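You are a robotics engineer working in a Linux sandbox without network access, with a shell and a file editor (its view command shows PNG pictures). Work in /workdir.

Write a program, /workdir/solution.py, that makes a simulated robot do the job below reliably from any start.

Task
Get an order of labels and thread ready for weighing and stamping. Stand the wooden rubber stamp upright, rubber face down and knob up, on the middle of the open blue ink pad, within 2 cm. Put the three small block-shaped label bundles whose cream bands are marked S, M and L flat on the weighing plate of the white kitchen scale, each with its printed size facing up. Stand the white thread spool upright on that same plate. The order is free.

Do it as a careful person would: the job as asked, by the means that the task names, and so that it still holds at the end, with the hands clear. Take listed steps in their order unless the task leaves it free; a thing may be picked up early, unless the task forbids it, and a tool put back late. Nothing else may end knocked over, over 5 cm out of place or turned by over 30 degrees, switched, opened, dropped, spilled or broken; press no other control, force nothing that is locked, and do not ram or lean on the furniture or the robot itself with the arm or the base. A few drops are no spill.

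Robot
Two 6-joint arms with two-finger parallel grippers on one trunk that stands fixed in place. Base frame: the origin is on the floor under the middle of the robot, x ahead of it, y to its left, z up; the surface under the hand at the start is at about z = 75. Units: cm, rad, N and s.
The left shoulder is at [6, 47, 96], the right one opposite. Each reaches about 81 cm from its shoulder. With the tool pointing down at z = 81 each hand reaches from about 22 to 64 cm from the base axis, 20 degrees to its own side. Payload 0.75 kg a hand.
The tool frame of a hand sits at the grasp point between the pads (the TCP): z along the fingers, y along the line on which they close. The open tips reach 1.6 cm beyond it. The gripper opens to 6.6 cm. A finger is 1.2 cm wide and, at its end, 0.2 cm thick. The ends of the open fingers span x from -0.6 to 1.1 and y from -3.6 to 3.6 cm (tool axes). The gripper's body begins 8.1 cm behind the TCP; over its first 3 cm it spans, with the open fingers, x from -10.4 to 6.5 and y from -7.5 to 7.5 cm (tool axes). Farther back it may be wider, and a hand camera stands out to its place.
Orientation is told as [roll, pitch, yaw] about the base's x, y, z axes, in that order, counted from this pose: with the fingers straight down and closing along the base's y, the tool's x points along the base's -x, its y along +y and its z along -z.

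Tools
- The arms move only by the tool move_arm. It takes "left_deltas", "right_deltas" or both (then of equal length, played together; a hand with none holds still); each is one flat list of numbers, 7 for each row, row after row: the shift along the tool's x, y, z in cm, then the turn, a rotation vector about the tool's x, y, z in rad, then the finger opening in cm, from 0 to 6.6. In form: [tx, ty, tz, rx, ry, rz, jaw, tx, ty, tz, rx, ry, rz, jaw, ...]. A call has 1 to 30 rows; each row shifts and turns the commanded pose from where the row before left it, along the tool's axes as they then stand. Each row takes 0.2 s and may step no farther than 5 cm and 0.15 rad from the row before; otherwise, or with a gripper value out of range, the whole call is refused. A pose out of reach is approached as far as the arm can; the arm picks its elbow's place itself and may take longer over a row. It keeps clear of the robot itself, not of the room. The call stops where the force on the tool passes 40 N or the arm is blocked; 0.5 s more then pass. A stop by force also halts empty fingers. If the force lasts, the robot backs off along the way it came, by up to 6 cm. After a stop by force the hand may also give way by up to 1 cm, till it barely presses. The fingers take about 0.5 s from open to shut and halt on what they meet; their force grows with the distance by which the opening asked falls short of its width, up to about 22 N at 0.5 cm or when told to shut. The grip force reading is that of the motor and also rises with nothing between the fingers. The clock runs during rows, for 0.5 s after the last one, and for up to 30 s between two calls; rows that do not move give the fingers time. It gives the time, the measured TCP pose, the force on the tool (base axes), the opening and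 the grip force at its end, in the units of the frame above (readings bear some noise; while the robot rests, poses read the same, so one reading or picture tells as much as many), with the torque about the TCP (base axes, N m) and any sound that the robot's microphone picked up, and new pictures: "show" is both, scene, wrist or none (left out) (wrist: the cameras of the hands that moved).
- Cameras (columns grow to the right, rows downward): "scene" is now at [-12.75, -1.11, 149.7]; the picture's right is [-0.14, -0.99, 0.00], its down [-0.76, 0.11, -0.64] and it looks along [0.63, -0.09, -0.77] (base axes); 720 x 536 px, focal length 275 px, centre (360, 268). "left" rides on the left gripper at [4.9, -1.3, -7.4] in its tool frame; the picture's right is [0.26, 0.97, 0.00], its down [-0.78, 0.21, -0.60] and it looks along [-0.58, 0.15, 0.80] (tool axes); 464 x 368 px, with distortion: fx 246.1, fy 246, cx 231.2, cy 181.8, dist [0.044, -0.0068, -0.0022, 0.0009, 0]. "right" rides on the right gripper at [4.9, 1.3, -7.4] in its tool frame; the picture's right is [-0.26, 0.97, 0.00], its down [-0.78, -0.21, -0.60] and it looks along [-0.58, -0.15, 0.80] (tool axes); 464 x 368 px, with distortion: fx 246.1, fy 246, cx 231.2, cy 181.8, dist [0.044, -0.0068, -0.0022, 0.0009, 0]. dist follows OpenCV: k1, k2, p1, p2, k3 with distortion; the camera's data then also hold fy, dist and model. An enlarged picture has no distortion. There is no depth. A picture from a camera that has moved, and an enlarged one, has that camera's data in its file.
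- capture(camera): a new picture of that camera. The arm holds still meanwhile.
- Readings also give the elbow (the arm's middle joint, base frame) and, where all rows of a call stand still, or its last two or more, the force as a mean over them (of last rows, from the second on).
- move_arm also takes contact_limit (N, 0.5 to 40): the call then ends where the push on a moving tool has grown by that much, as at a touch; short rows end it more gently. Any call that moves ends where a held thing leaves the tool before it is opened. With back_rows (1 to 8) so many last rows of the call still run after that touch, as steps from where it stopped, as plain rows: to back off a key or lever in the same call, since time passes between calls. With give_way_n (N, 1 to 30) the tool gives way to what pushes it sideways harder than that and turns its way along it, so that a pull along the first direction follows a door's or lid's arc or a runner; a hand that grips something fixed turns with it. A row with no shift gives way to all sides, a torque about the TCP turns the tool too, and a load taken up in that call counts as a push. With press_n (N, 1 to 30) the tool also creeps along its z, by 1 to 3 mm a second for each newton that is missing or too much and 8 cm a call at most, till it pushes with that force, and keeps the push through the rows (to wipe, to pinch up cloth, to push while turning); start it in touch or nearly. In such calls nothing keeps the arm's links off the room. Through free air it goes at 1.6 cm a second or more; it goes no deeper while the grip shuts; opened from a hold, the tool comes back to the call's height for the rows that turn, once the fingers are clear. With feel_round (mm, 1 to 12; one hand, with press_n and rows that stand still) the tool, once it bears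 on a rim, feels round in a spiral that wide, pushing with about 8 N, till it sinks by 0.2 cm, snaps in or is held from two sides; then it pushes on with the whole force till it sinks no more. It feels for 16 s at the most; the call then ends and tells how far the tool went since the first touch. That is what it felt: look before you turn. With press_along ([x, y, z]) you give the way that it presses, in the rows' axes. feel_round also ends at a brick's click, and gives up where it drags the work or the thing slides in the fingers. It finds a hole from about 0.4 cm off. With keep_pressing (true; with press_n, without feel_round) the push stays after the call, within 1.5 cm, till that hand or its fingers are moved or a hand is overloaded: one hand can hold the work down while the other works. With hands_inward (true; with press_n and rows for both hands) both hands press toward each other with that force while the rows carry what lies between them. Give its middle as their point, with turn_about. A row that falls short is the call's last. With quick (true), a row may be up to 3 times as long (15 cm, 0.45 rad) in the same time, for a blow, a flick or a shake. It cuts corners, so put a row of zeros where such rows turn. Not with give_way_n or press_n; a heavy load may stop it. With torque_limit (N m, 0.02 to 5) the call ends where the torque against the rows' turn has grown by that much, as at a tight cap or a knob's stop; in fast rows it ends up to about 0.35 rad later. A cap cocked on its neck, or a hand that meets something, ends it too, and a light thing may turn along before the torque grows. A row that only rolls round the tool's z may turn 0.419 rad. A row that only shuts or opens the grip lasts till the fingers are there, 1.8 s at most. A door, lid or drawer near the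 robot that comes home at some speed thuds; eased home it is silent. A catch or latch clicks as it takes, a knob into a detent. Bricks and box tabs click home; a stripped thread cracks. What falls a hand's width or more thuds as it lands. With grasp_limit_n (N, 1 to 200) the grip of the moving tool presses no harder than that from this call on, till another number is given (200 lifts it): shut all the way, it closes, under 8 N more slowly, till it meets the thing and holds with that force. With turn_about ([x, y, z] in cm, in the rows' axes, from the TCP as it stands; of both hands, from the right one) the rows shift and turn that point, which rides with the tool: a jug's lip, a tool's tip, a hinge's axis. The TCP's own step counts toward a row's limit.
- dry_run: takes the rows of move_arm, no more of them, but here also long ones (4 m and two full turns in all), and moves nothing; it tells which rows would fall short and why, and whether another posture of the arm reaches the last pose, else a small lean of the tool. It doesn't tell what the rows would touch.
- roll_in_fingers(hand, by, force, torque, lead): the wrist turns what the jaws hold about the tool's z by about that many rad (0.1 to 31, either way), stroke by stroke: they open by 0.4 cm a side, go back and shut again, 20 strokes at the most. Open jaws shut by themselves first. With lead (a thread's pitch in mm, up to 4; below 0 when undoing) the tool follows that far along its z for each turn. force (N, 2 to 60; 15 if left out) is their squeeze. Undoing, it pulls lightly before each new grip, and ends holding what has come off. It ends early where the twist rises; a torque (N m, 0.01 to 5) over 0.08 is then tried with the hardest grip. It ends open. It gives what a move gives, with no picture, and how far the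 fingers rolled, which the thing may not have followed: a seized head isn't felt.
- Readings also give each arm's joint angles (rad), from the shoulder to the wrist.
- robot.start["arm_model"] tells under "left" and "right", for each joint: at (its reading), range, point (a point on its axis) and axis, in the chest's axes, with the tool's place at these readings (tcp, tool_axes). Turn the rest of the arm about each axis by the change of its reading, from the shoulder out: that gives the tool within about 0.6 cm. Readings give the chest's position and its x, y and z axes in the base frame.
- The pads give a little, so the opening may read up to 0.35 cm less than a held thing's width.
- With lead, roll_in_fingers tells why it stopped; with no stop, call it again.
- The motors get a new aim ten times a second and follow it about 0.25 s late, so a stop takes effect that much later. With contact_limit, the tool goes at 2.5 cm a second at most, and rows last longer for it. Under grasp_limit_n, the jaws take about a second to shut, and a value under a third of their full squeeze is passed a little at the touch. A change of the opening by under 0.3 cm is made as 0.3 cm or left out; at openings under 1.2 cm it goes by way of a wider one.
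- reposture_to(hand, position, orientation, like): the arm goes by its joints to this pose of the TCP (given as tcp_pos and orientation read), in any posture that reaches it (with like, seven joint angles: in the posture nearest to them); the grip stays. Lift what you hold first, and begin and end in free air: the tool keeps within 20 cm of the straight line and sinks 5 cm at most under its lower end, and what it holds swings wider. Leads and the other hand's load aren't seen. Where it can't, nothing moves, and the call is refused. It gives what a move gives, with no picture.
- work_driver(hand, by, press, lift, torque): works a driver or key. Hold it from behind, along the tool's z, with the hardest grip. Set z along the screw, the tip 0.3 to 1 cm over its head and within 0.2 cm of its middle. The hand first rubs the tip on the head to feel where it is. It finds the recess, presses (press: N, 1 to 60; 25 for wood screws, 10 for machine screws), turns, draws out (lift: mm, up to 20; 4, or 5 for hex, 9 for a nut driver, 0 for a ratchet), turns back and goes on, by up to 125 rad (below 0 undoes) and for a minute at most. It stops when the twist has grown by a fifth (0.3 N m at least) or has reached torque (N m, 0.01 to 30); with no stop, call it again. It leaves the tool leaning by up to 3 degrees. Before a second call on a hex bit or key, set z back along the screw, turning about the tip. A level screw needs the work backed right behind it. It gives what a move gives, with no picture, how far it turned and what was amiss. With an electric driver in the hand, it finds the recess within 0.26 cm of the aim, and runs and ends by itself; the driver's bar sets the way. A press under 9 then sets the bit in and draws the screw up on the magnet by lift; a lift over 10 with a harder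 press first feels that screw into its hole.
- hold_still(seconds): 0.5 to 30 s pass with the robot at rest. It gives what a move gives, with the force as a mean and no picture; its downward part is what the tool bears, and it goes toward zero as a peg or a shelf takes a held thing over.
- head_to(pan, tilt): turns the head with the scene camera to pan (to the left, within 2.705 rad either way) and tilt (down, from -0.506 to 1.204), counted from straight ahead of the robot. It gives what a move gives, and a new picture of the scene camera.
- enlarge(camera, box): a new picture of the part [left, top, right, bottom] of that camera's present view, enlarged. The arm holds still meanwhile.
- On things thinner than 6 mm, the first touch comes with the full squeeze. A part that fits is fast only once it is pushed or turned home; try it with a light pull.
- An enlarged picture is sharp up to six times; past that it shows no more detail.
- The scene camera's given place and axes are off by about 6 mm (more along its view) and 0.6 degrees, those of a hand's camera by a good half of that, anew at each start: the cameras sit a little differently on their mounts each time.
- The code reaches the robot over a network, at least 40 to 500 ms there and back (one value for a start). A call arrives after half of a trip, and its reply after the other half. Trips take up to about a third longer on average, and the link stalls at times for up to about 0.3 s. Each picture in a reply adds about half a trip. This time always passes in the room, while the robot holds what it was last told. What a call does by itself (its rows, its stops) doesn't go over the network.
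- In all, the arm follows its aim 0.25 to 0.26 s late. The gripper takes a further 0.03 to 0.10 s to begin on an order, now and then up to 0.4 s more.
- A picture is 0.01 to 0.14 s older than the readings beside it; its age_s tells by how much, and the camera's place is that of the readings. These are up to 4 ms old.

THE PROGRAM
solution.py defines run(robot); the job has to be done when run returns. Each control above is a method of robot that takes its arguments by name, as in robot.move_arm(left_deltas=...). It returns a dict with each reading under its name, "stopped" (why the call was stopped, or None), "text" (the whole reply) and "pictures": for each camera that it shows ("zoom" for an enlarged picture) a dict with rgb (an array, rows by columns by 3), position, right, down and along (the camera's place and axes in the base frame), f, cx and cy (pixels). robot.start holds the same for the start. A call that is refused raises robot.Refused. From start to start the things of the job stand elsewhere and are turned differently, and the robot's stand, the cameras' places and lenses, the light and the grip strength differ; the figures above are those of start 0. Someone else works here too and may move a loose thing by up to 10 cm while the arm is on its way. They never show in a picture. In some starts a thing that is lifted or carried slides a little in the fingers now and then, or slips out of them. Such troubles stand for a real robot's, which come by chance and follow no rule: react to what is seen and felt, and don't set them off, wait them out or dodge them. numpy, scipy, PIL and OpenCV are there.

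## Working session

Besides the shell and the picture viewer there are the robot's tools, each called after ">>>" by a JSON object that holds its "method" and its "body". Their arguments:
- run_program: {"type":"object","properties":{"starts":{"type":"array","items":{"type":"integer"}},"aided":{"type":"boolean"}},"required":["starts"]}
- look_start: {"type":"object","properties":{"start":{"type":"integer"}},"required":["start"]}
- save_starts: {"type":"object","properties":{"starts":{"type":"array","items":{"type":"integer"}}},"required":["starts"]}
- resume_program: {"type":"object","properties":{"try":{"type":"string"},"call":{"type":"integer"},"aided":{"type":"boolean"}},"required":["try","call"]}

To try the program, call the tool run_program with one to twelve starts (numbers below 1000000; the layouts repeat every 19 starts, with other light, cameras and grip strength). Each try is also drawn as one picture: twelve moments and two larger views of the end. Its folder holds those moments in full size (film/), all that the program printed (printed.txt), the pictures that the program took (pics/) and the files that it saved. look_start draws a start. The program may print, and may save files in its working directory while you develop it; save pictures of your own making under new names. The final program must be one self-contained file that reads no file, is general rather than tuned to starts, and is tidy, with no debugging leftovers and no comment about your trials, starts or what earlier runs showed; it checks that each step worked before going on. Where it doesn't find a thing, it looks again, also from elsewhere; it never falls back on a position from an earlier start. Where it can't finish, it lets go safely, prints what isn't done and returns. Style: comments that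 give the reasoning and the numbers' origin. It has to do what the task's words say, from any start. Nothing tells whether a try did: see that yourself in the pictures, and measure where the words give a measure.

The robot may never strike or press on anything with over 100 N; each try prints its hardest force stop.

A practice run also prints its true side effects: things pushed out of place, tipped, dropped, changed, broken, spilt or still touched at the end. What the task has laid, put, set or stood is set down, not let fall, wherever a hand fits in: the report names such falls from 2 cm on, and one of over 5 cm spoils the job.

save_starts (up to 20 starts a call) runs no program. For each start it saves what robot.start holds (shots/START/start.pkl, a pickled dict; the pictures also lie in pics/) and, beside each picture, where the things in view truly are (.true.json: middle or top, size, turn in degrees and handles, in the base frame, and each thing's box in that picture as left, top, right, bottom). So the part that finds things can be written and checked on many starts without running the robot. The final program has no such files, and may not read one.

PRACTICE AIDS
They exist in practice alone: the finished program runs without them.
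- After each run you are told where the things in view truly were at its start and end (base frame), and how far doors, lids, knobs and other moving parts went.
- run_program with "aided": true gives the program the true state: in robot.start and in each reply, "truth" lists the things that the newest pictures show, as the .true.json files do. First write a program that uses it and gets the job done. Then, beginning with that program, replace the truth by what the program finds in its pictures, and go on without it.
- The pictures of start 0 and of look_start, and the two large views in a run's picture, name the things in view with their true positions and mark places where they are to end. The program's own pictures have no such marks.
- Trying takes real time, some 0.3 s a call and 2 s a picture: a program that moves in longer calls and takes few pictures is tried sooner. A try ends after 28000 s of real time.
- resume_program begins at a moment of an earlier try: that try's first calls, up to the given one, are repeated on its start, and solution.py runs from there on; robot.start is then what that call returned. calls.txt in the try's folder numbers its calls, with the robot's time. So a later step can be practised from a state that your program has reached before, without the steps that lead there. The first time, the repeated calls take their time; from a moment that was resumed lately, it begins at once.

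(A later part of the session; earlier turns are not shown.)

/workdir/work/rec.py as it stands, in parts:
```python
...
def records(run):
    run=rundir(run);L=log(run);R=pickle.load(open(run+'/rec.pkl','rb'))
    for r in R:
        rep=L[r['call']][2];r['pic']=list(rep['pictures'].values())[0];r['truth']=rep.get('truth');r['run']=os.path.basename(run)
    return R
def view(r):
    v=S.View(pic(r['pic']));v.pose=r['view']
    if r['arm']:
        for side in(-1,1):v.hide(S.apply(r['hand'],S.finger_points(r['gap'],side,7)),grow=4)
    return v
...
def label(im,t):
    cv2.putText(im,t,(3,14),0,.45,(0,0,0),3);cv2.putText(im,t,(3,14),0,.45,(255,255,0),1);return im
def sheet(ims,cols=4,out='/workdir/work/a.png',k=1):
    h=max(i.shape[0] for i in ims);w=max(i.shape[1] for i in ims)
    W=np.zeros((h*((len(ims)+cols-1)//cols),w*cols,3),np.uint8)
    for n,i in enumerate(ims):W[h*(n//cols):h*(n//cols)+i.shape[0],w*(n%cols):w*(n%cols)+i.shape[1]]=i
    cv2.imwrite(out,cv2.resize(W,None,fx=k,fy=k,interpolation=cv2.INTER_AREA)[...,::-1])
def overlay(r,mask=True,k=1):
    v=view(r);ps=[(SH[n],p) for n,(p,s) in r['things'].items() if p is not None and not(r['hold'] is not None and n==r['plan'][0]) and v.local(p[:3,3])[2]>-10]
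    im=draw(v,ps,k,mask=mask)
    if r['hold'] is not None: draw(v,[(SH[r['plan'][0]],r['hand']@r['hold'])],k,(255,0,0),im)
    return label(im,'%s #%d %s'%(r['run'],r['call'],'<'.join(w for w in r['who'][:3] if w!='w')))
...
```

```bash
cd /workdir; for s in 1 3 4 5; do echo == $s; grep -B3 -E "PRINT" runs/007_start$s/log.txt | cut -c1-130 | grep -v -E "^--|SURVEY|enlarge" | tail -22; done; echo == 8;  grep -A28 "PLAN the stamp" runs/007_start8/log.txt | cut -c1-130 | head -50; grep -E "close (stamp|spool)|SURVEY" runs/007_start8/log.txt | tail -22| cut -c1-100
```

```text
== 1
  # locate scale 0.60 d [-2.71  0.7   0.12] ang 4.9
  # PRINT trouble: the scale is not where it was
130 197s l calibrate<move n18 p [43.08  0.13 88.14] F [-13.  17.  -2.] gap 5.0 0.1 
131 198s l calibrate<move n1 p [43.14  0.05 88.14] F [-13.  17.  -1.] gap 5.0 0.1 
  # locate scale 0.62 d [-2.76  0.75  0.14] ang 4.9
  # PRINT trouble: the scale is not where it was
135 209s l calibrate<move n18 p [42.93  0.22 87.73] F [-12.  16.   0.] gap 5.0 0.1 
136 210s l calibrate<move n1 p [43.1  -0.01 87.74] F [-12.  17.   0.] gap 5.0 0.0 
  # locate scale 0.62 d [-2.75  0.72  0.09] ang 4.8
  # PRINT trouble: the scale is not where it was
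142 225s l settle<take n7 p [53.63 10.06 91.85] F [-24.  13.  -3.] gap 6.59 0.1 
143 226s l look<take n1 p [53.64 10.08 91.88] F [-24.  12.  -4.] gap 6.59 0.1 
  # locate stamp 0.42 d [-2.38  0.32  0.  ] ang 7.5
  # PRINT trouble: the stamp is not where it was
147 237s l settle<take n16 p [50.84 10.3  91.72] F [-16.  11.  -2.] gap 6.59 0.2 
148 238s l look<take n1 p [50.93 10.2  91.69] F [-16.  10.  -1.] gap 6.59 0.1 
  # locate stamp 0.45 d [-2.62 -0.02 -0.19] ang 12.8
  # PRINT trouble: the stamp is not where it was
213 332s l settle<let_go n3 p [46.79 -3.37 84.08] F [ 12. -17.  -6.] gap 6.24 0.0 
214 333s l settle<park n3 p [46.49 -3.07 89.62] F [-1.  2. -9.] gap 6.24 0.0 
215 338s l park n18 p [27.12 47.23 99.39] F [ 1.  0. -8.] gap 6.24 0.1 
  # PRINT not done: the spool
== 3
50 67s r settle<take n7 p [ 39.96 -16.53  80.06] F [-2. -2.  6.] gap 4.83 0.1 
51 68s r look<take n1 p [ 39.96 -16.53  80.01] F [-2. -3.  5.] gap 4.83 0.1 
  # locate bundle 0.17 d [ 2.98  0.85 -0.  ] ang 7.9
  # PRINT trouble: bundle M is not where it was
112 136s r set_jaw<let_go<deliver n2 p [ 44.46 -22.35  77.1 ] F [-4. -2.  4.] gap 4.79 0.1 
113 137s r settle<let_go n3 p [ 43.7  -22.78  78.49] F [12.  7. -9.] gap 4.79 0.0 
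114 138s r settle<let_go n2 p [ 43.87 -22.74  80.02] F [13.  7. -7.] gap 4.79 0.1 
  # PRINT trouble: there is no way on for bundle L
205 244s l set_jaw<let_go<take n2 p [45.95 40.67 80.92] F [-1. -1.  4.] gap 6.61 0.1 
206 246s l settle<let_go n5 p [45.29 40.78 83.76] F [-2. -0. -9.] gap 6.61 0.1 
207 247s l settle<let_go n2 p [46.03 40.66 85.53] F [ 1. -0. -8.] gap 6.61 0.0 
  # PRINT trouble: the fingers did not close properly on the stamp
  # close spool ['0.55 [49.1   5.   78.95] yaw 1 up [ 0. -0.  1.]']
  # PRINT done
== 4
71 96s r set_jaw<let_go<deliver n2 p [ 44.57 -16.91  77.15] F [-2. -3.  7.] gap 4.8 0.1 
72 98s r settle<let_go n3 p [ 43.58 -17.89  78.03] F [ 12.   9. -10.] gap 4.83 0.1 
73 99s r settle<let_go n3 p [ 44.12 -17.92  79.57] F [  4.   4. -10.] gap 4.83 0.0 
  # PRINT trouble: there is no way on for bundle M
  # close spool ['0.51 [52.2   4.37 78.95] yaw 0 up [ 0. -0.  1.]']
  # PRINT done
== 5
160 194s l settle<take n1 p [35.08 21.71 82.21] F [ 2. -5.  6.] gap 6.18 0.2 
161 195s l look<take n1 p [35.06 21.8  82.14] F [ 2. -6.  6.] gap 6.18 0.1 
  # locate spool 0.02 d [-0.01 -0.09 -0.  ] ang 0.0
  # PRINT trouble: the spool is not where it was
  # close spool ['0.50 [ 24.03 -13.64  76.4 ] yaw 100 up [-0.  1. -0.]']
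230 270s l park<survey n15 p [27.56 46.96 98.93] F [ 7. -1. -6.] gap 6.18 0.0 
  # PRINT not done: the spool
== 8
  # PLAN the stamp left e 0.0 lean 0 w 3.2 from [38.09 16.16 78.9 ] yaw -179 up [ 0. -0.  1.] to [36.3  29.62 79.85] yaw 170 up [-
118 186s l calibrate<move n18 p [34.6   0.17 87.88] F [-10.  17.  -1.] gap 5.02 0.0 
119 187s l calibrate<move n1 p [34.62  0.07 87.9 ] F [-9. 17. -1.] gap 5.02 0.1 
  # locate scale 0.90 d [-0.67 -0.32 -0.3 ] ang 4.1
  # calib left offset [0.76 0.6  0.24] tilt [-2.06  3.08  3.16] mount [-0.08  0.35  0.81]
120 190s l settle<take n5 p [37.66 14.85 91.54] F [ 12. -12.  -2.] gap 6.61 0.1 
121 191s l settle<take n1 p [37.74 15.52 92.64] F [ 12. -12.  -3.] gap 6.61 0.1 
122 192s l look<take n1 p [37.72 15.57 92.65] F [ 11. -12.  -3.] gap 6.61 0.1 
  # locate stamp 0.64 d [-0.09  0.03  0.02] ang 1.6
123 194s l settle<take n5 p [37.93 15.43 87.26] F [ 2. -1.  6.] gap 6.61 0.0 
124 195s l settle<take n2 p [37.59 15.56 85.65] F [-1.  2.  6.] gap 6.61 0.1 
125 196s l look<take n1 p [37.6  15.57 85.56] F [-3.  3.  4.] gap 6.61 0.0 
  # locate stamp 0.63 d [ 0.11 -0.06  0.13] ang 0.3
126 198s l settle<take n5 p [37.57 15.17 81.43] F [ 2. -2.  5.] gap 6.61 0.0 
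127 201s l set_jaw<take<move n2 p [37.46 15.12 81.22] F [-1.  1.  5.] gap 2.89 15.4 
128 202s l carry<deliver n2 p [36.91 15.77 81.34] F [-2.  2. -9.] gap 2.85 14.8 
129 204s l carry<deliver n2 p [36.86 15.75 83.16] F [ -2.   1. -10.] gap 2.85 15.3 
130 205s l carry<deliver n3 p [37.21 18.05 83.47] F [ 11. -12.  -5.] gap 2.85 14.7 
131 206s l carry<deliver n1 p [37.21 18.1  83.9 ] F [  6.  -8. -10.] gap 2.85 15.2 
132 208s l carry<deliver n4 p [36.67 21.81 84.27] F [ 12. -12.  -4.] gap 2.85 15.0 
133 210s l carry<deliver n3 p [36.3  25.24 84.15] F [ 11. -10.  -4.] gap 2.85 14.9 
134 211s l carry<deliver n3 p [35.91 28.73 84.2 ] F [12. -9. -4.] gap 2.85 15.4 
135 enlarge scene close_up<w<has_moved
136 213s l look<deliver n1 p [35.9  28.81 84.22] F [11. -8. -4.] gap 2.85 15.4 
137 214s l settle<lower n2 p [36.08 28.66 84.1 ] F [ 6. -4.  2.] gap 2.85 15.0 
138 215s l settle<lower n1 p [35.93 28.65 83.69] F [ 2. -1.  6.] gap 2.85 15.1 
139 216s l settle<lower n1 p [35.74 28.68 83.22] F [-6.  3.  2.] gap 2.85 14.8 
140 218s l lower<deliver n1 p [35.71 28.71 82.86] F [-3.  1.  5.] gap 2.85 14.9 
141 219s l lower<deliver n1 p [35.76 28.67 82.5 ] F [-4.  2.  4.] gap 2.85 15.0 
  # close spool ['0.22 [47.47 -8.34 78.2 ] yaw 180 up [-0.  1. -0.]']
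  # close spool []
  # close spool ['0.23 [54.24 38.27 76.4 ] yaw 88 up [-0.  1.  0.]']
  # close spool []
  # close spool ['0.19 [64.98 51.29 76.4 ] yaw 80 up [ 0.  1. -0.]']
  # close spool ['0.18 [54.49 39.18 76.4 ] yaw 87 up [0. 1. 0.]']
  # close spool ['0.27 [55.87 19.01 76.4 ] yaw 2 up [0. 1. 0.]']
  # close spool ['0.25 [37.14 -5.44 78.2 ] yaw 0 up [0. 1. 0.]']
  # close spool ['0.22 [37.07 -6.   78.2 ] yaw -0 up [0. 1. 0.]']
  # close spool ['0.16 [ 46.31 -11.62  78.2 ] yaw 127 up [0. 1. 0.]']
  # close spool ['0.13 [ 40.79 -14.64  78.2 ] yaw 89 up [-0.  1. -0.]']
  # close spool ['0.14 [ 42.83 -14.12  78.2 ] yaw 90 up [-0.  1.  0.]']
  # close spool ['0.37 [ 19.61 -25.    76.4 ] yaw 178 up [-0.  1. -0.]']
  # close spool ['0.27 [ 51.29 -34.74  76.4 ] yaw 0 up [0. 1. 0.]']
  # close spool ['0.25 [ 51.26 -30.47  76.4 ] yaw 0 up [ 0.  1. -0.]']
  # close spool ['0.25 [43.22 -5.62 78.95] yaw -1 up [ 0. -0.  1.]']
  # close spool ['0.29 [36.62 -5.51 78.2 ] yaw 90 up [-0.  1.  0.]']
  # close spool ['0.20 [64.59 12.92 76.4 ] yaw 161 up [0. 1. 0.]']
  # close spool ['0.21 [ 52.66 -34.67  76.4 ] yaw 94 up [-0.  1.  0.]']
  # close spool ['0.23 [ 61.87 -35.42  76.4 ] yaw 89 up [ 0.  1. -0.]']
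  # close spool ['0.18 [ 52.3  -31.08  76.4 ] yaw 89 up [0. 1. 0.]']
  # SURVEY missing ['the spool'] cpu 80
```

```bash
cd /workdir; grep -A60 "^141 " runs/007_start8/log.txt | cut -c1-150 | grep -v "enlarge" | head -48; grep -E "PLAN the stamp" -A22 runs/007_start3/log.txt | cut -c1-140 | sed -n 28,62p | grep -E "#|jaw|carry"; grep -E "close (scale|stamp|spool)" runs/007_start1/log.txt | head -4;  grep calib runs/007_start*/log.txt | grep offset | cut -c14-
```

```text
141 219s l lower<deliver n1 p [35.76 28.67 82.5 ] F [-4.  2.  4.] gap 2.85 15.0 
142 220s l lower<deliver n1 p [36.03 28.5  82.4 ] F [ 0. -1. 11.] gap 2.85 15.2 
143 221s l lower<deliver n1 p [36.07 28.6  82.24] F [ 3. -2. 13.] gap 2.81 13.5 
144 222s l lower<deliver n1 p [35.98 28.65 81.96] F [-2.  3. 12.] gap 2.77 11.9 
145 223s l lower<deliver n1 p [35.94 28.67 81.63] F [-1.  3. 15.] gap 2.66 12.1 
146 224s l lower<deliver n1 p [35.95 28.65 81.54] F [ 0.  2. 20.] gap 2.66 15.8 
147 226s l lower<deliver n1 p [35.92 28.62 80.98] F [ 6. -3. 14.] gap 2.58 13.0 
148 227s l lower<deliver n1 p [35.73 28.67 80.46] F [ 7. -1. 13.] gap 2.36 12.1 
149 228s l lower<deliver n1 p [35.71 28.69 79.9 ] F [ 7. -2. 13.] gap 2.09 14.6 
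150 230s l set_jaw<move n2 p [35.69 28.69 79.88] F [ 7. -1. 12.] gap 2.05 15.0 
151 231s l carry<deliver n5 p [34.59 29.26 82.29] F [ -2.   0. -10.] gap 2.05 14.0 
152 233s l carry<deliver n2 p [34.57 29.27 84.  ] F [ -1.  -1. -12.] gap 2.05 13.9 
153 234s l carry<deliver n4 p [36.44 25.22 85.32] F [-8.  8.  2.] gap 2.05 13.9 
  # PRINT trouble: the stamp has slipped
154 236s l settle<park n2 p [36.32 25.27 88.51] F [ -0.   1. -10.] gap 2.05 13.9 
155 238s l park n9 p [ 27.28  46.12 100.45] F [11. -1.  1.] gap 2.05 13.6 
  # close stamp []
161 254s l views<survey n16 p [24.38  8.35 91.32] F [-6. 16. -2.] gap 2.05 14.3 
162 255s l look<views n1 p [24.41  8.27 91.32] F [-7. 16. -2.] gap 2.05 13.8 
  # close stamp ['0.37 [20.81  8.35 77.27] yaw 146 up [-1.  -0.  -0.3]']
  # close stamp []
  # close stamp ['0.14 [20.73 10.89 76.6 ] yaw -25 up [-0.  1. -0.]']
166 262s l views<survey n4 p [24.88 21.62 91.57] F [  8. -11.  -3.] gap 2.05 13.8 
167 263s l look<views n1 p [24.86 21.75 91.57] F [  8. -13.  -4.] gap 2.05 13.8 
168 267s l views<survey n7 p [23.74 38.61 92.82] F [11. -6. -0.] gap 2.05 13.8 
169 268s l look<views n1 p [23.73 38.7  92.85] F [10. -8. -0.] gap 2.05 13.8 
170 273s l views<survey n9 p [40.54 10.58 88.79] F [-10.  13.  -1.] gap 2.05 13.3 
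171 274s l look<views n1 p [40.63 10.44 88.76] F [-9. 12.  0.] gap 2.05 14.0 
172 278s l views<survey n4 p [42.87 22.94 89.74] F [ 3. -2. -8.] gap 2.05 13.6 
173 280s l look<views n1 p [42.89 22.93 89.83] F [ 4. -3. -7.] gap 2.05 14.1 
  # close stamp ['0.40 [56.09 42.53 78.9 ] yaw 87 up [ 0. -0.  1.]']
  # close stamp ['0.32 [43.46 18.04 76.6 ] yaw 4 up [-0.  1. -0.]']
176 285s l views<survey n8 p [45.75 36.07 92.38] F [-1.  0. -8.] gap 2.05 13.8 
177 286s l look<views n1 p [45.82 36.1  92.42] F [ 4. -0. -6.] gap 2.05 13.7 
  # close stamp ['0.44 [48.37 33.55 77.27] yaw -72 up [-1.   0.  -0.3]']
  # close stamp ['0.23 [64.26 47.45 78.9 ] yaw 87 up [ 0. -0.  1.]']
  # close stamp ['0.27 [64.12 46.64 78.9 ] yaw 84 up [-0. -0.  1.]']
181 292s l park<views n6 p [ 27.22  46.35 100.54] F [11. -1.  3.] gap 2.05 14.1 
182 296s r views<survey n15 p [24.62 -9.76 91.48] F [ -8. -16.  -2.] gap 4.83 0.0 
183 297s r look<views n1 p [24.68 -9.62 91.46] F [ -8. -16.  -2.] gap 4.83 0.1 
184 302s r views<survey n4 p [ 25.31 -23.23  91.94] F [ 9. 12. -3.] gap 4.83 0.1 
185 303s r look<views n1 p [ 25.24 -23.4   91.95] F [ 9. 12. -3.] gap 4.83 0.1 
186 307s r views<survey n6 p [ 24.31 -39.79  92.96] F [13.  6. -2.] gap 4.83 0.1 
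187 308s r look<views n1 p [ 24.38 -39.99  92.97] F [12.  6. -3.] gap 4.83 0.0 
188 312s r views<survey n9 p [ 40.94 -11.85  89.25] F [-12. -13.  -1.] gap 4.83 0.1 
189 314s r look<views n1 p [ 41.03 -11.7   89.18] F [-12. -14.   1.] gap 4.83 0.1 
190 318s r views<survey n4 p [ 43.16 -24.24  90.04] F [-7. -3. -6.] gap 4.83 0.1 
191 319s r look<views n1 p [ 43.19 -24.31  90.09] F [-5. -2. -7.] gap 4.83 0.1 
  # locate stamp 0.60 d [-0.07 -1.5  -0.08] ang 4.7
  # locate stamp 0.58 d [-0.71  0.34  0.14] ang 1.6
204 243s l set_jaw<take<move n2 p [45.96 40.67 80.94] F [0. 0. 5.] gap 2.47 15.8 
205 244s l set_jaw<let_go<take n2 p [45.95 40.67 80.92] F [-1. -1.  4.] gap 6.61 0.1 
  # PRINT trouble: the fingers did not close properly on the stamp
  # close pad ['0.39 [46.7  41.21 75.58] yaw 112 up [ 0. -0.  1.]']
  # close stamp ['0.58 [47.43 42.85 78.9 ] yaw 125 up [-0.  0.  1.]']
  # close pad ['0.59 [46.47 41.18 75.58] yaw 114 up [ 0. -0.  1.]']
  # PLAN the stamp left e 0.0 lean 0 w 3.2 from [47.43 42.85 78.9 ] yaw 125 up [-0.  0.  1.] to [46.47 41.18 79.85] yaw 124 up [ 0. -0.  1.]
  # locate stamp 0.54 d [ 0.78  0.1  -0.06] ang 0.5
  # locate stamp 0.52 d [-0.69  0.2  -0.01] ang 1.4
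221 262s l set_jaw<take<move n2 p [46.   41.55 80.95] F [ 0. -1.  7.] gap 2.51 15.9 
222 264s l carry<deliver n3 p [45.29 41.68 82.05] F [-2.  0. -9.] gap 2.51 16.8 
223 265s l carry<deliver n2 p [45.34 41.64 83.63] F [ -2.   1. -10.] gap 2.51 15.9 
224 266s l carry<deliver n2 p [45.32 39.95 84.03] F [16. -1. -4.] gap 2.51 16.2 
  # close scale ['0.52 [ 50.57 -10.2   75.9 ] yaw -0 up [ 0. -0.  1.]']
  # close stamp ['0.84 [51.85  3.58 78.9 ] yaw -180 up [ 0. -0.  1.]']
  # close spool ['0.78 [53.76  9.26 77.15] yaw -0 up [ 0. -0.  1.]']
  # close stamp ['0.85 [51.85  3.57 78.9 ] yaw -180 up [ 0. -0.  1.]']
t1/log.txt:  # calib right offset [ 1.49 -0.25  0.11] tilt [ 2.47  3.04 -2.96] mount [-0.12  0.21  0.49]
t1/log.txt:  # calib left offset [-1.8  -0.64  0.22] tilt [ 0.6  -4.18  4.05] mount [-0.    0.23  0.43]
t2/log.txt:  # calib right offset [0.45 0.58 0.1 ] tilt [-0.11  0.64  1.9 ] mount [-0.5  -0.19  0.31]
t2/log.txt:  # calib left offset [0.38 0.1  0.44] tilt [0.44 0.76 2.15] mount [-0.18 -0.41 -0.23]
t3/log.txt:  # calib right offset [ 1.22  0.41 -0.34] tilt [-2.93 -0.26  3.04] mount [-0.16  0.08  0.16]
t3/log.txt:  # calib left offset [-0.67  0.1   0.12] tilt [ 3.42 -6.35 -4.93] mount [ 0.18 -0.26 -0.37]
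t4/log.txt:  # calib right offset [-0.2   0.28 -0.06] tilt [-2.6   0.98  0.83] mount [0.19 0.32 0.02]
t4/log.txt:  # calib left offset [-0.3   0.55  0.08] tilt [0.28 0.36 0.27] mount [ 0.32 -0.04  0.02]
t5/log.txt:  # calib right offset [-0.65  0.65  0.04] tilt [ 2.28 -1.54 -2.01] mount [-0.26  0.05  0.77]
t5/log.txt:  # calib left offset [-0.21 -0.05 -0.13] tilt [1.71 0.59 1.62] mount [-0.05  0.1   0.12]
t6/log.txt:  # calib right offset [-0.91  1.14  0.06] tilt [ 2.21 -0.86 -1.12] mount [ 0.11 -0.38  0.09]
t6/log.txt:  # calib left offset [-0.38  0.08  0.04] tilt [ 1.55 -2.58 -1.52] mount [0.12 0.09 0.36]
t7/log.txt:  # calib right offset [ 0.46 -0.13  0.23] tilt [1.3  2.05 2.57] mount [ 0.1  -0.15 -0.12]
t7/log.txt:  # calib left offset [ 0.13  0.29 -0.01] tilt [-0.93 -0.2   0.16] mount [0.3  0.07 0.31]
t8/log.txt:  # calib right offset [ 0.41  0.94 -0.04] tilt [ 0.54 -0.1  -0.36] mount [-0.54 -0.38  0.05]
t8/log.txt:  # calib left offset [0.76 0.6  0.24] tilt [-2.06  3.08  3.16] mount [-0.08  0.35  0.81]
```

```bash
cd /workdir; python3 - <<'E'
import sys;sys.path.insert(0,'work')
from rec import *
ims=[]
for run,cs in[('007_start1',[131,143]),('007_start3',[51]),('007_start5',[161]),('007_start8',[136])]:
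    ims+=[overlay(r,False) for r in records(run) if r['call'] in cs]
for run in['007_start1','007_start5','007_start8']:
    R=[r for r in records(run) if 'check' in r['who']][-1 if run!='007_start1' else -1]
    v=view(R);ims.append(label(cv2.resize(v.rgb,(464,345),interpolation=cv2.INTER_AREA),run))
sheet(ims)
E
```

```text
(no output)
```

View /workdir/work/a.png

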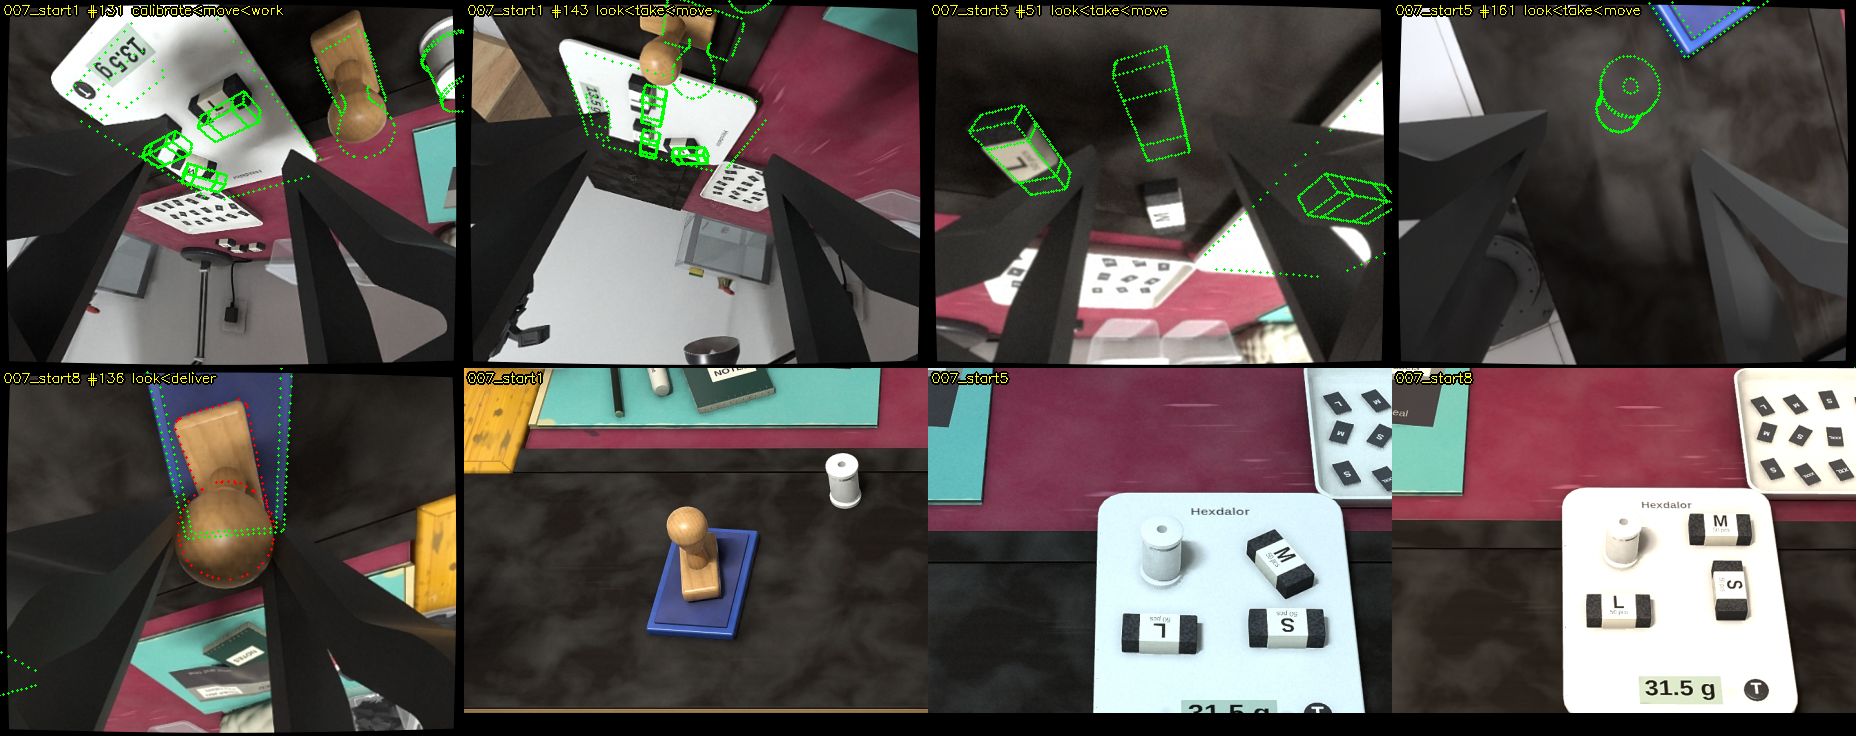

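```bash
cd /workdir && wc -l work/src/* && cat work/src/10_base.py work/src/20_shapes.py
```

```text
   86 work/src/10_base.py
  215 work/src/20_shapes.py
  198 work/src/30_view.py
  206 work/src/40_arm.py
  161 work/src/50_find.py
  165 work/src/60_plan.py
  289 work/src/70_job.py
 1320 total
"""Stand the stamp on the ink pad; put bundles S, M and L and the spool on the scale.

The program goes round one loop: look at the table with the head camera, choose a
thing that is not yet where it belongs, move it, look again.  It ends when a look
shows everything in place.  So a thing that was shifted, has slipped or fell over
needs no special bookkeeping: the next look finds it as it lies.

Units are cm, rad and N.  A pose is a 4 x 4 matrix into the robot's base frame.
"""
import itertools
import math
from collections import namedtuple

import cv2
import numpy as np
from scipy.interpolate import PchipInterpolator
from scipy.spatial.transform import Rotation

TABLE = 75.0                       # height of the table top (robot's description)
DEG = math.pi / 180
X, Y, Z = np.eye(3)


class Trouble(Exception):
    """A step did not work; the arm withdraws and the table is looked at anew."""


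# ---------------------------------------------------------------- poses

def pose_at(place=(0, 0, 0), axes=np.eye(3)):
    pose = np.eye(4)
    pose[:3, :3], pose[:3, 3] = axes, place
    return pose


def turn(vector):
    """The matrix of a rotation vector."""
    return cv2.Rodrigues(np.asarray(vector, float))[0]


def turn_vector(axes):
    return Rotation.from_matrix(axes).as_rotvec()


def apply(pose, points):
    """Points of a pose's own frame in the base frame; pose may be a stack of poses."""
    if pose.ndim > 2:
        return np.asarray(points) @ pose[:, :3, :3].swapaxes(1, 2) + pose[:, None, :3, 3]
    return np.asarray(points) @ pose[:3, :3].T + pose[:3, 3]


def inverse(pose):
    return pose_at(-pose[:3, :3].T @ pose[:3, 3], pose[:3, :3].T)


def shifted(pose, by):
    moved = pose.copy()
    moved[..., :3, 3] += by
    return moved


def turned(pose, vector):
    """Turned on the spot, about an axis of the base frame."""
    return pose_at(pose[:3, 3], turn(vector) @ pose[:3, :3])


def backed(pose, by):
    """A tool's pose, drawn back along its fingers."""
    return shifted(pose, -by * pose[..., :3, 2])


def unit(vectors):
    return vectors / (np.linalg.norm(vectors, axis=-1, keepdims=True) + 1e-9)


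def distance(a, b):
    """Between two poses, along the table."""
    return np.linalg.norm(a[..., :2, 3] - b[..., :2, 3], axis=-1)


def angle_between(a, b):
    return np.arccos(np.clip(((a[..., :3, :3] * b[..., :3, :3]).sum((-1, -2)) - 1) / 2, -1, 1))


def grid(xs, ys, zs):
    return np.array(list(itertools.product(xs, ys, zs)), float)


# ---------------------------------------------------------------- the things' shapes

# A way to take a thing: the fingers open to opening, and their tips go depth past the point.
Grip = namedtuple("Grip", "point closing width opening depth effort")


class Shape:
    """A solid of boxes and a turned part, with the edges that a camera sees of it.

    Its origin is the middle of its bounding box; z is up when it stands properly.
    """

    def __init__(self, size):
        self.size = np.array(size, float)
        self.radius = float(np.linalg.norm(self.size)) / 2
        self.boxes, self.profile = [], None
        self.lines = np.zeros((0, 6))          # creases and print: point, direction
        self.skin = np.zeros((0, 2, 6))        # curved surface: neighbouring (point, normal) pairs
        self.hull = np.zeros((0, 3))           # outermost points, to keep clear of other things
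        self.spacing = self.radius / 16        # of the edge points
        self.grips = []
        self.rests = []                        # (axes, period of yaw) of the ways it can lie
        self.paint = None                      # tells whether the colours in a view fit

    def add_line(self, corners, closed=False):
        corners = np.array(corners, float)
        if closed:
            corners = np.vstack([corners, corners[:1]])
        steps = np.diff(corners, axis=0)
        run = np.r_[0, np.cumsum(np.linalg.norm(steps, axis=1))]
        count = max(2, round(run[-1] / self.spacing))
        at = (np.arange(count) + 0.5) * run[-1] / count
        leg = np.searchsorted(run, at) - 1
        way = unit(steps[leg])
        self.lines = np.vstack([self.lines, np.c_[corners[leg] + way * (at - run[leg])[:, None], way]])

    def add_rectangle(self, middle, length, width):
        self.add_line(middle + np.array([[1, 1, 0], [-1, 1, 0], [-1, -1, 0], [1, -1, 0]])
                      * [length / 2, width / 2, 0], closed=True)

    def add_circle(self, middle, radius):
        self.add_line(middle + radius * compass(60), closed=True)

    def add_skin(self, strips):
        strips = np.array(strips)
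        pairs = np.stack([strips[:, :-1], strips[:, 1:]], axis=2)
        self.skin = np.vstack([self.skin, pairs.reshape(-1, 2, 6)])

    def add_box(self, middle, size, rounding=0.0, corner=0.0):
        """Sharp edges show as lines; rounded ones only where they bound the outline."""
        middle, half = np.array(middle, float), np.array(size) / 2
        self.boxes.append((middle, half - 0.3 * np.array([corner, corner, 0]) - 0.3 * rounding))
        self.hull = np.vstack([self.hull, middle + half * grid((-1, 0, 1), (-1, 1), (-1, 1))])
        for along, sv, sw in itertools.product(range(3), (-1, 1), (-1, 1)):
            u, v, w = np.roll(np.eye(3), -along, axis=0)
            edge = middle + (sv * v + sw * w) * (half - rounding)
            reach = half[along] - max(rounding, corner)
            if not rounding:
                self.add_line([edge - reach * u, edge + reach * u])
            elif reach > 0:
                arc = np.linspace(0, math.pi / 2, 4)
                normals = np.outer(np.cos(arc), sv * v) + np.outer(np.sin(arc), sw * w)
                self.add_skin([np.c_[edge + t * u + rounding * normals, normals]
                               for t in np.linspace(-reach, reach, 2 + round(2 * reach / self.spacing))])

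    def add_turned(self, heights, radii):
        """A body of revolution about z through these points of its profile."""
        curve = PchipInterpolator(heights, radii)
        z = np.linspace(heights[0], heights[-1], 200)
        self.profile = (z, curve(z))
        self.hull = np.vstack([self.hull] + [r * compass(8) + h * Z for h, r in zip(heights, radii)])
        run = np.r_[0, np.cumsum(np.hypot(np.diff(z), np.diff(curve(z))))]
        out = compass(40)[np.r_[:40, 0]]
        rings = np.array([np.c_[curve(height) * out + height * Z, unit(out - curve(height, 1) * Z)]
                          for height in np.interp(np.arange(0.1, run[-1], self.spacing), run, z)])
        self.add_skin(rings)
        self.add_skin(rings.swapaxes(0, 1))

    def contains(self, points, skin=0.04):
        inside = np.zeros(points.shape[:-1], bool)
        for middle, half in self.boxes:
            inside |= (np.abs(points - middle) < half - skin).all(-1)
        if self.profile is not None:
            radius = np.interp(points[..., 2], *self.profile, left=0, right=0)
            inside |= np.hypot(points[..., 0], points[..., 1]) < radius - skin
        return inside

    def edges(self, pose, eye):
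        """Points and directions, in the base frame, of the edges seen from eye."""
        eye = apply(inverse(pose), eye)
        # A curved surface has its outline where it turns from facing the eye to facing away.
        facing = ((eye - self.skin[..., :3]) * self.skin[..., 3:]).sum(-1)
        turning = facing[:, 0] * facing[:, 1] < 0
        share = np.abs(facing[turning, ::-1]) / np.abs(facing[turning]).sum(1, keepdims=True)
        outline = (self.skin[turning] * share[..., None]).sum(1)
        outline[:, 3:] = unit(np.cross(outline[:, 3:], eye - outline[:, :3]))
        _, spread = np.unique(np.floor(outline[:, :3] / self.spacing) @ [1e4, 1e2, 1], return_index=True)
        edges = np.vstack([self.lines, outline[spread]])
        steps = 0.12 * 1.4 ** np.arange(13)                          # up to 7 cm toward the eye
        rays = edges[:, None, :3] + unit(eye - edges[:, :3])[:, None] * steps[:, None]
        edges = edges[~self.contains(rays).any(1)]
        return apply(pose, edges[:, :3]), edges[:, 3:] @ pose[:3, :3].T

    def is_round(self, pose):
        """Whether it looks the same at every yaw."""
        return not self.boxes and abs(pose[2, 2]) > 0.97

    def resting(self, place, floor, axes):
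        """Its pose when it lies at place, turned like this, on a surface of this height."""
        return pose_at([place[0], place[1], floor - (self.hull @ axes[2]).min()], axes)

    def poses(self, place, floor, rests, step):
        """Its poses at place for these ways of lying, in steps of yaw."""
        return [self.resting(place, floor, turn(yaw * DEG * Z) @ axes)
                for axes, period in rests for yaw in range(0, period, step)]


def compass(count):
    """Level unit vectors, evenly spread."""
    a = np.arange(count) * 2 * math.pi / count
    return np.c_[np.cos(a), np.sin(a), 0 * a]


# Exposure and colour cast vary, so the colour tests are loose: they only have to
# tell the things from clutter whose edges happen to fit.

def is_white(r, g, b):
    return min(r, g, b) > max(70, 0.6 * max(r, g, b))


def is_blue(r, g, b):
    return b > 1.25 * max(r, g) + 5


def is_wooden(r, g, b):
    return r > 1.25 * b + 10 and r > g > max(b, 0.5 * r)


def bundle_paint(colour):
    band = colour(grid((-0.9, -0.6, 0.6, 0.9), (-0.7, 0, 0.7), (-0.3, 0.3)))
    ends = [colour(grid((x,), (-0.7, 0, 0.7), (-0.3, 0.3))) for x in (-2.1, 2.1)]
    return is_white(*band) and band.sum() > 1.5 * min(end.sum() for end in ends)


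# All sizes below are the things' own, as measured on enlarged pictures of them.

def make_bundle():
    """x is its length; the size is printed on the z side of the band."""
    shape = Shape([4.8, 2.24, 1.36])
    shape.add_box([0, 0, 0], shape.size)
    for x in (-BAND / 2, BAND / 2):
        shape.add_line(np.array([[0, 1, 1], [0, -1, 1], [0, -1, -1], [0, 1, -1]]) * shape.size / 2
                       + x * X, closed=True)
    # Taken lengthwise it leaves the open fingers only 0.9 cm a side, hence the effort.
    shape.grips = [Grip(0 * Z, axis, width, min(width + 2.6, 6.6), 0.35, effort)
                   for axis, width, effort in zip((X, Y, Z), shape.size, (2.5, 0.0, 0.0))]
    shape.rests = [(np.eye(3), 180), (turn(90 * DEG * X), 180), (turn(90 * DEG * Y), 180)]
    shape.paint = bundle_paint
    return shape


def make_spool():
    shape = Shape([2.8, 2.8, 4.3])
    shape.add_turned([-2.15, -1.86, -1.85, 1.85, 1.86, 2.15], [1.4, 1.4, 1.25, 1.25, 1.4, 1.4])
    for end in (-1, 1):
        shape.add_circle(2.15 * end * Z, 1.4)
        shape.add_circle(1.86 * end * Z, 1.4)
        shape.add_circle(2.15 * end * Z, 0.35)
    shape.grips = [Grip(0 * Z, axis, 2.5, 6.2, 0.9, 0.0) for axis in compass(24)[:12]]
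    shape.rests = [(np.eye(3), 1), (turn(90 * DEG * X), 180)]
    shape.paint = lambda colour: is_white(*colour(grid((-0.7, 0.7), (-0.7, 0.7), (-1.5, 0, 1.5))))
    return shape


def make_stamp():
    shape = Shape([6.2, 3.2, 7.8])
    shape.add_box([0, 0, -2.92], [6.2, 3.2, 1.44], rounding=0.3)     # the block over the rubber
    shape.add_turned([-2.2, -0.7, 1.3, 2.2, 3.0, 3.5, 3.9], [0.97, 0.75, 1.4, 1.6, 1.4, 0.85, 0.0])
    shape.hull = np.vstack([shape.hull, grid((-2.9, 0, 2.9), (-1.4, 1.4), (-3.9,))])
    shape.grips = [Grip(2.2 * Z, axis, 3.2, 6.6, 1.3, 0.0) for axis in compass(24)[:12]]     # the knob
    # Toppled over its short side, the knob lies 1.5 cm lower than the block's middle, 4.7 cm away.
    shape.rests = [(np.eye(3), 180), (turn(90 * DEG * X), 360), (turn(108 * DEG * Y), 360)]
    shape.paint = lambda colour: is_wooden(*colour(np.vstack([grid((-0.7, 0.7), (-0.7, 0.7), (1.5, 2.7)),
                                                              grid((-2, 2), (0,), (-2.8,))])))
    return shape


def make_pad():
    shape = Shape([11.0, 7.2, 1.15])
    shape.add_box([0, 0, -0.1], [11.0, 7.2, 0.95], rounding=0.2)
    shape.add_rectangle(0.55 * Z, *FELT)
    shape.rests = [(np.eye(3), 180)]
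    shape.paint = lambda colour: is_blue(*colour(grid((-4.3, -3.5, 0, 3.5, 4.3), (-2.5, 0, 2.5), (0.5,))))
    return shape


def make_scale():
    """x points from the display to the back."""
    shape = Shape([22.0, 17.0, 1.8])
    shape.add_box([0, 0, 0.65], [22.0, 17.0, 0.5], rounding=0.24, corner=2.2)
    shape.add_rectangle([-8.5, 0, 0.9], 2.4, 6.0)                    # the display
    shape.add_circle([-8.6, -5.5, 1.1], 0.88)                        # the tare button
    shape.hull = np.vstack([shape.hull, -0.9 * Z])                   # its foot is hidden under the top
    shape.rests = [(np.eye(3), 360)]
    shape.paint = lambda colour: is_white(*colour(grid((-6, -2, 2, 6, 10), (-7, -3, 3, 7), (0.9,))))
    return shape


BAND = 2.56                        # length of a bundle's cream band
FELT = (9.8, 6.0)                  # the inked area of the pad
PLATE_MIDDLE = np.array([1.8, 0, 0.9])     # the weighing area on the scale, behind the display
PLATE_HALF = np.array([7.0, 7.3])
BUNDLE, SPOOL, STAMP, PAD, SCALE = make_bundle(), make_spool(), make_stamp(), make_pad(), make_scale()
```

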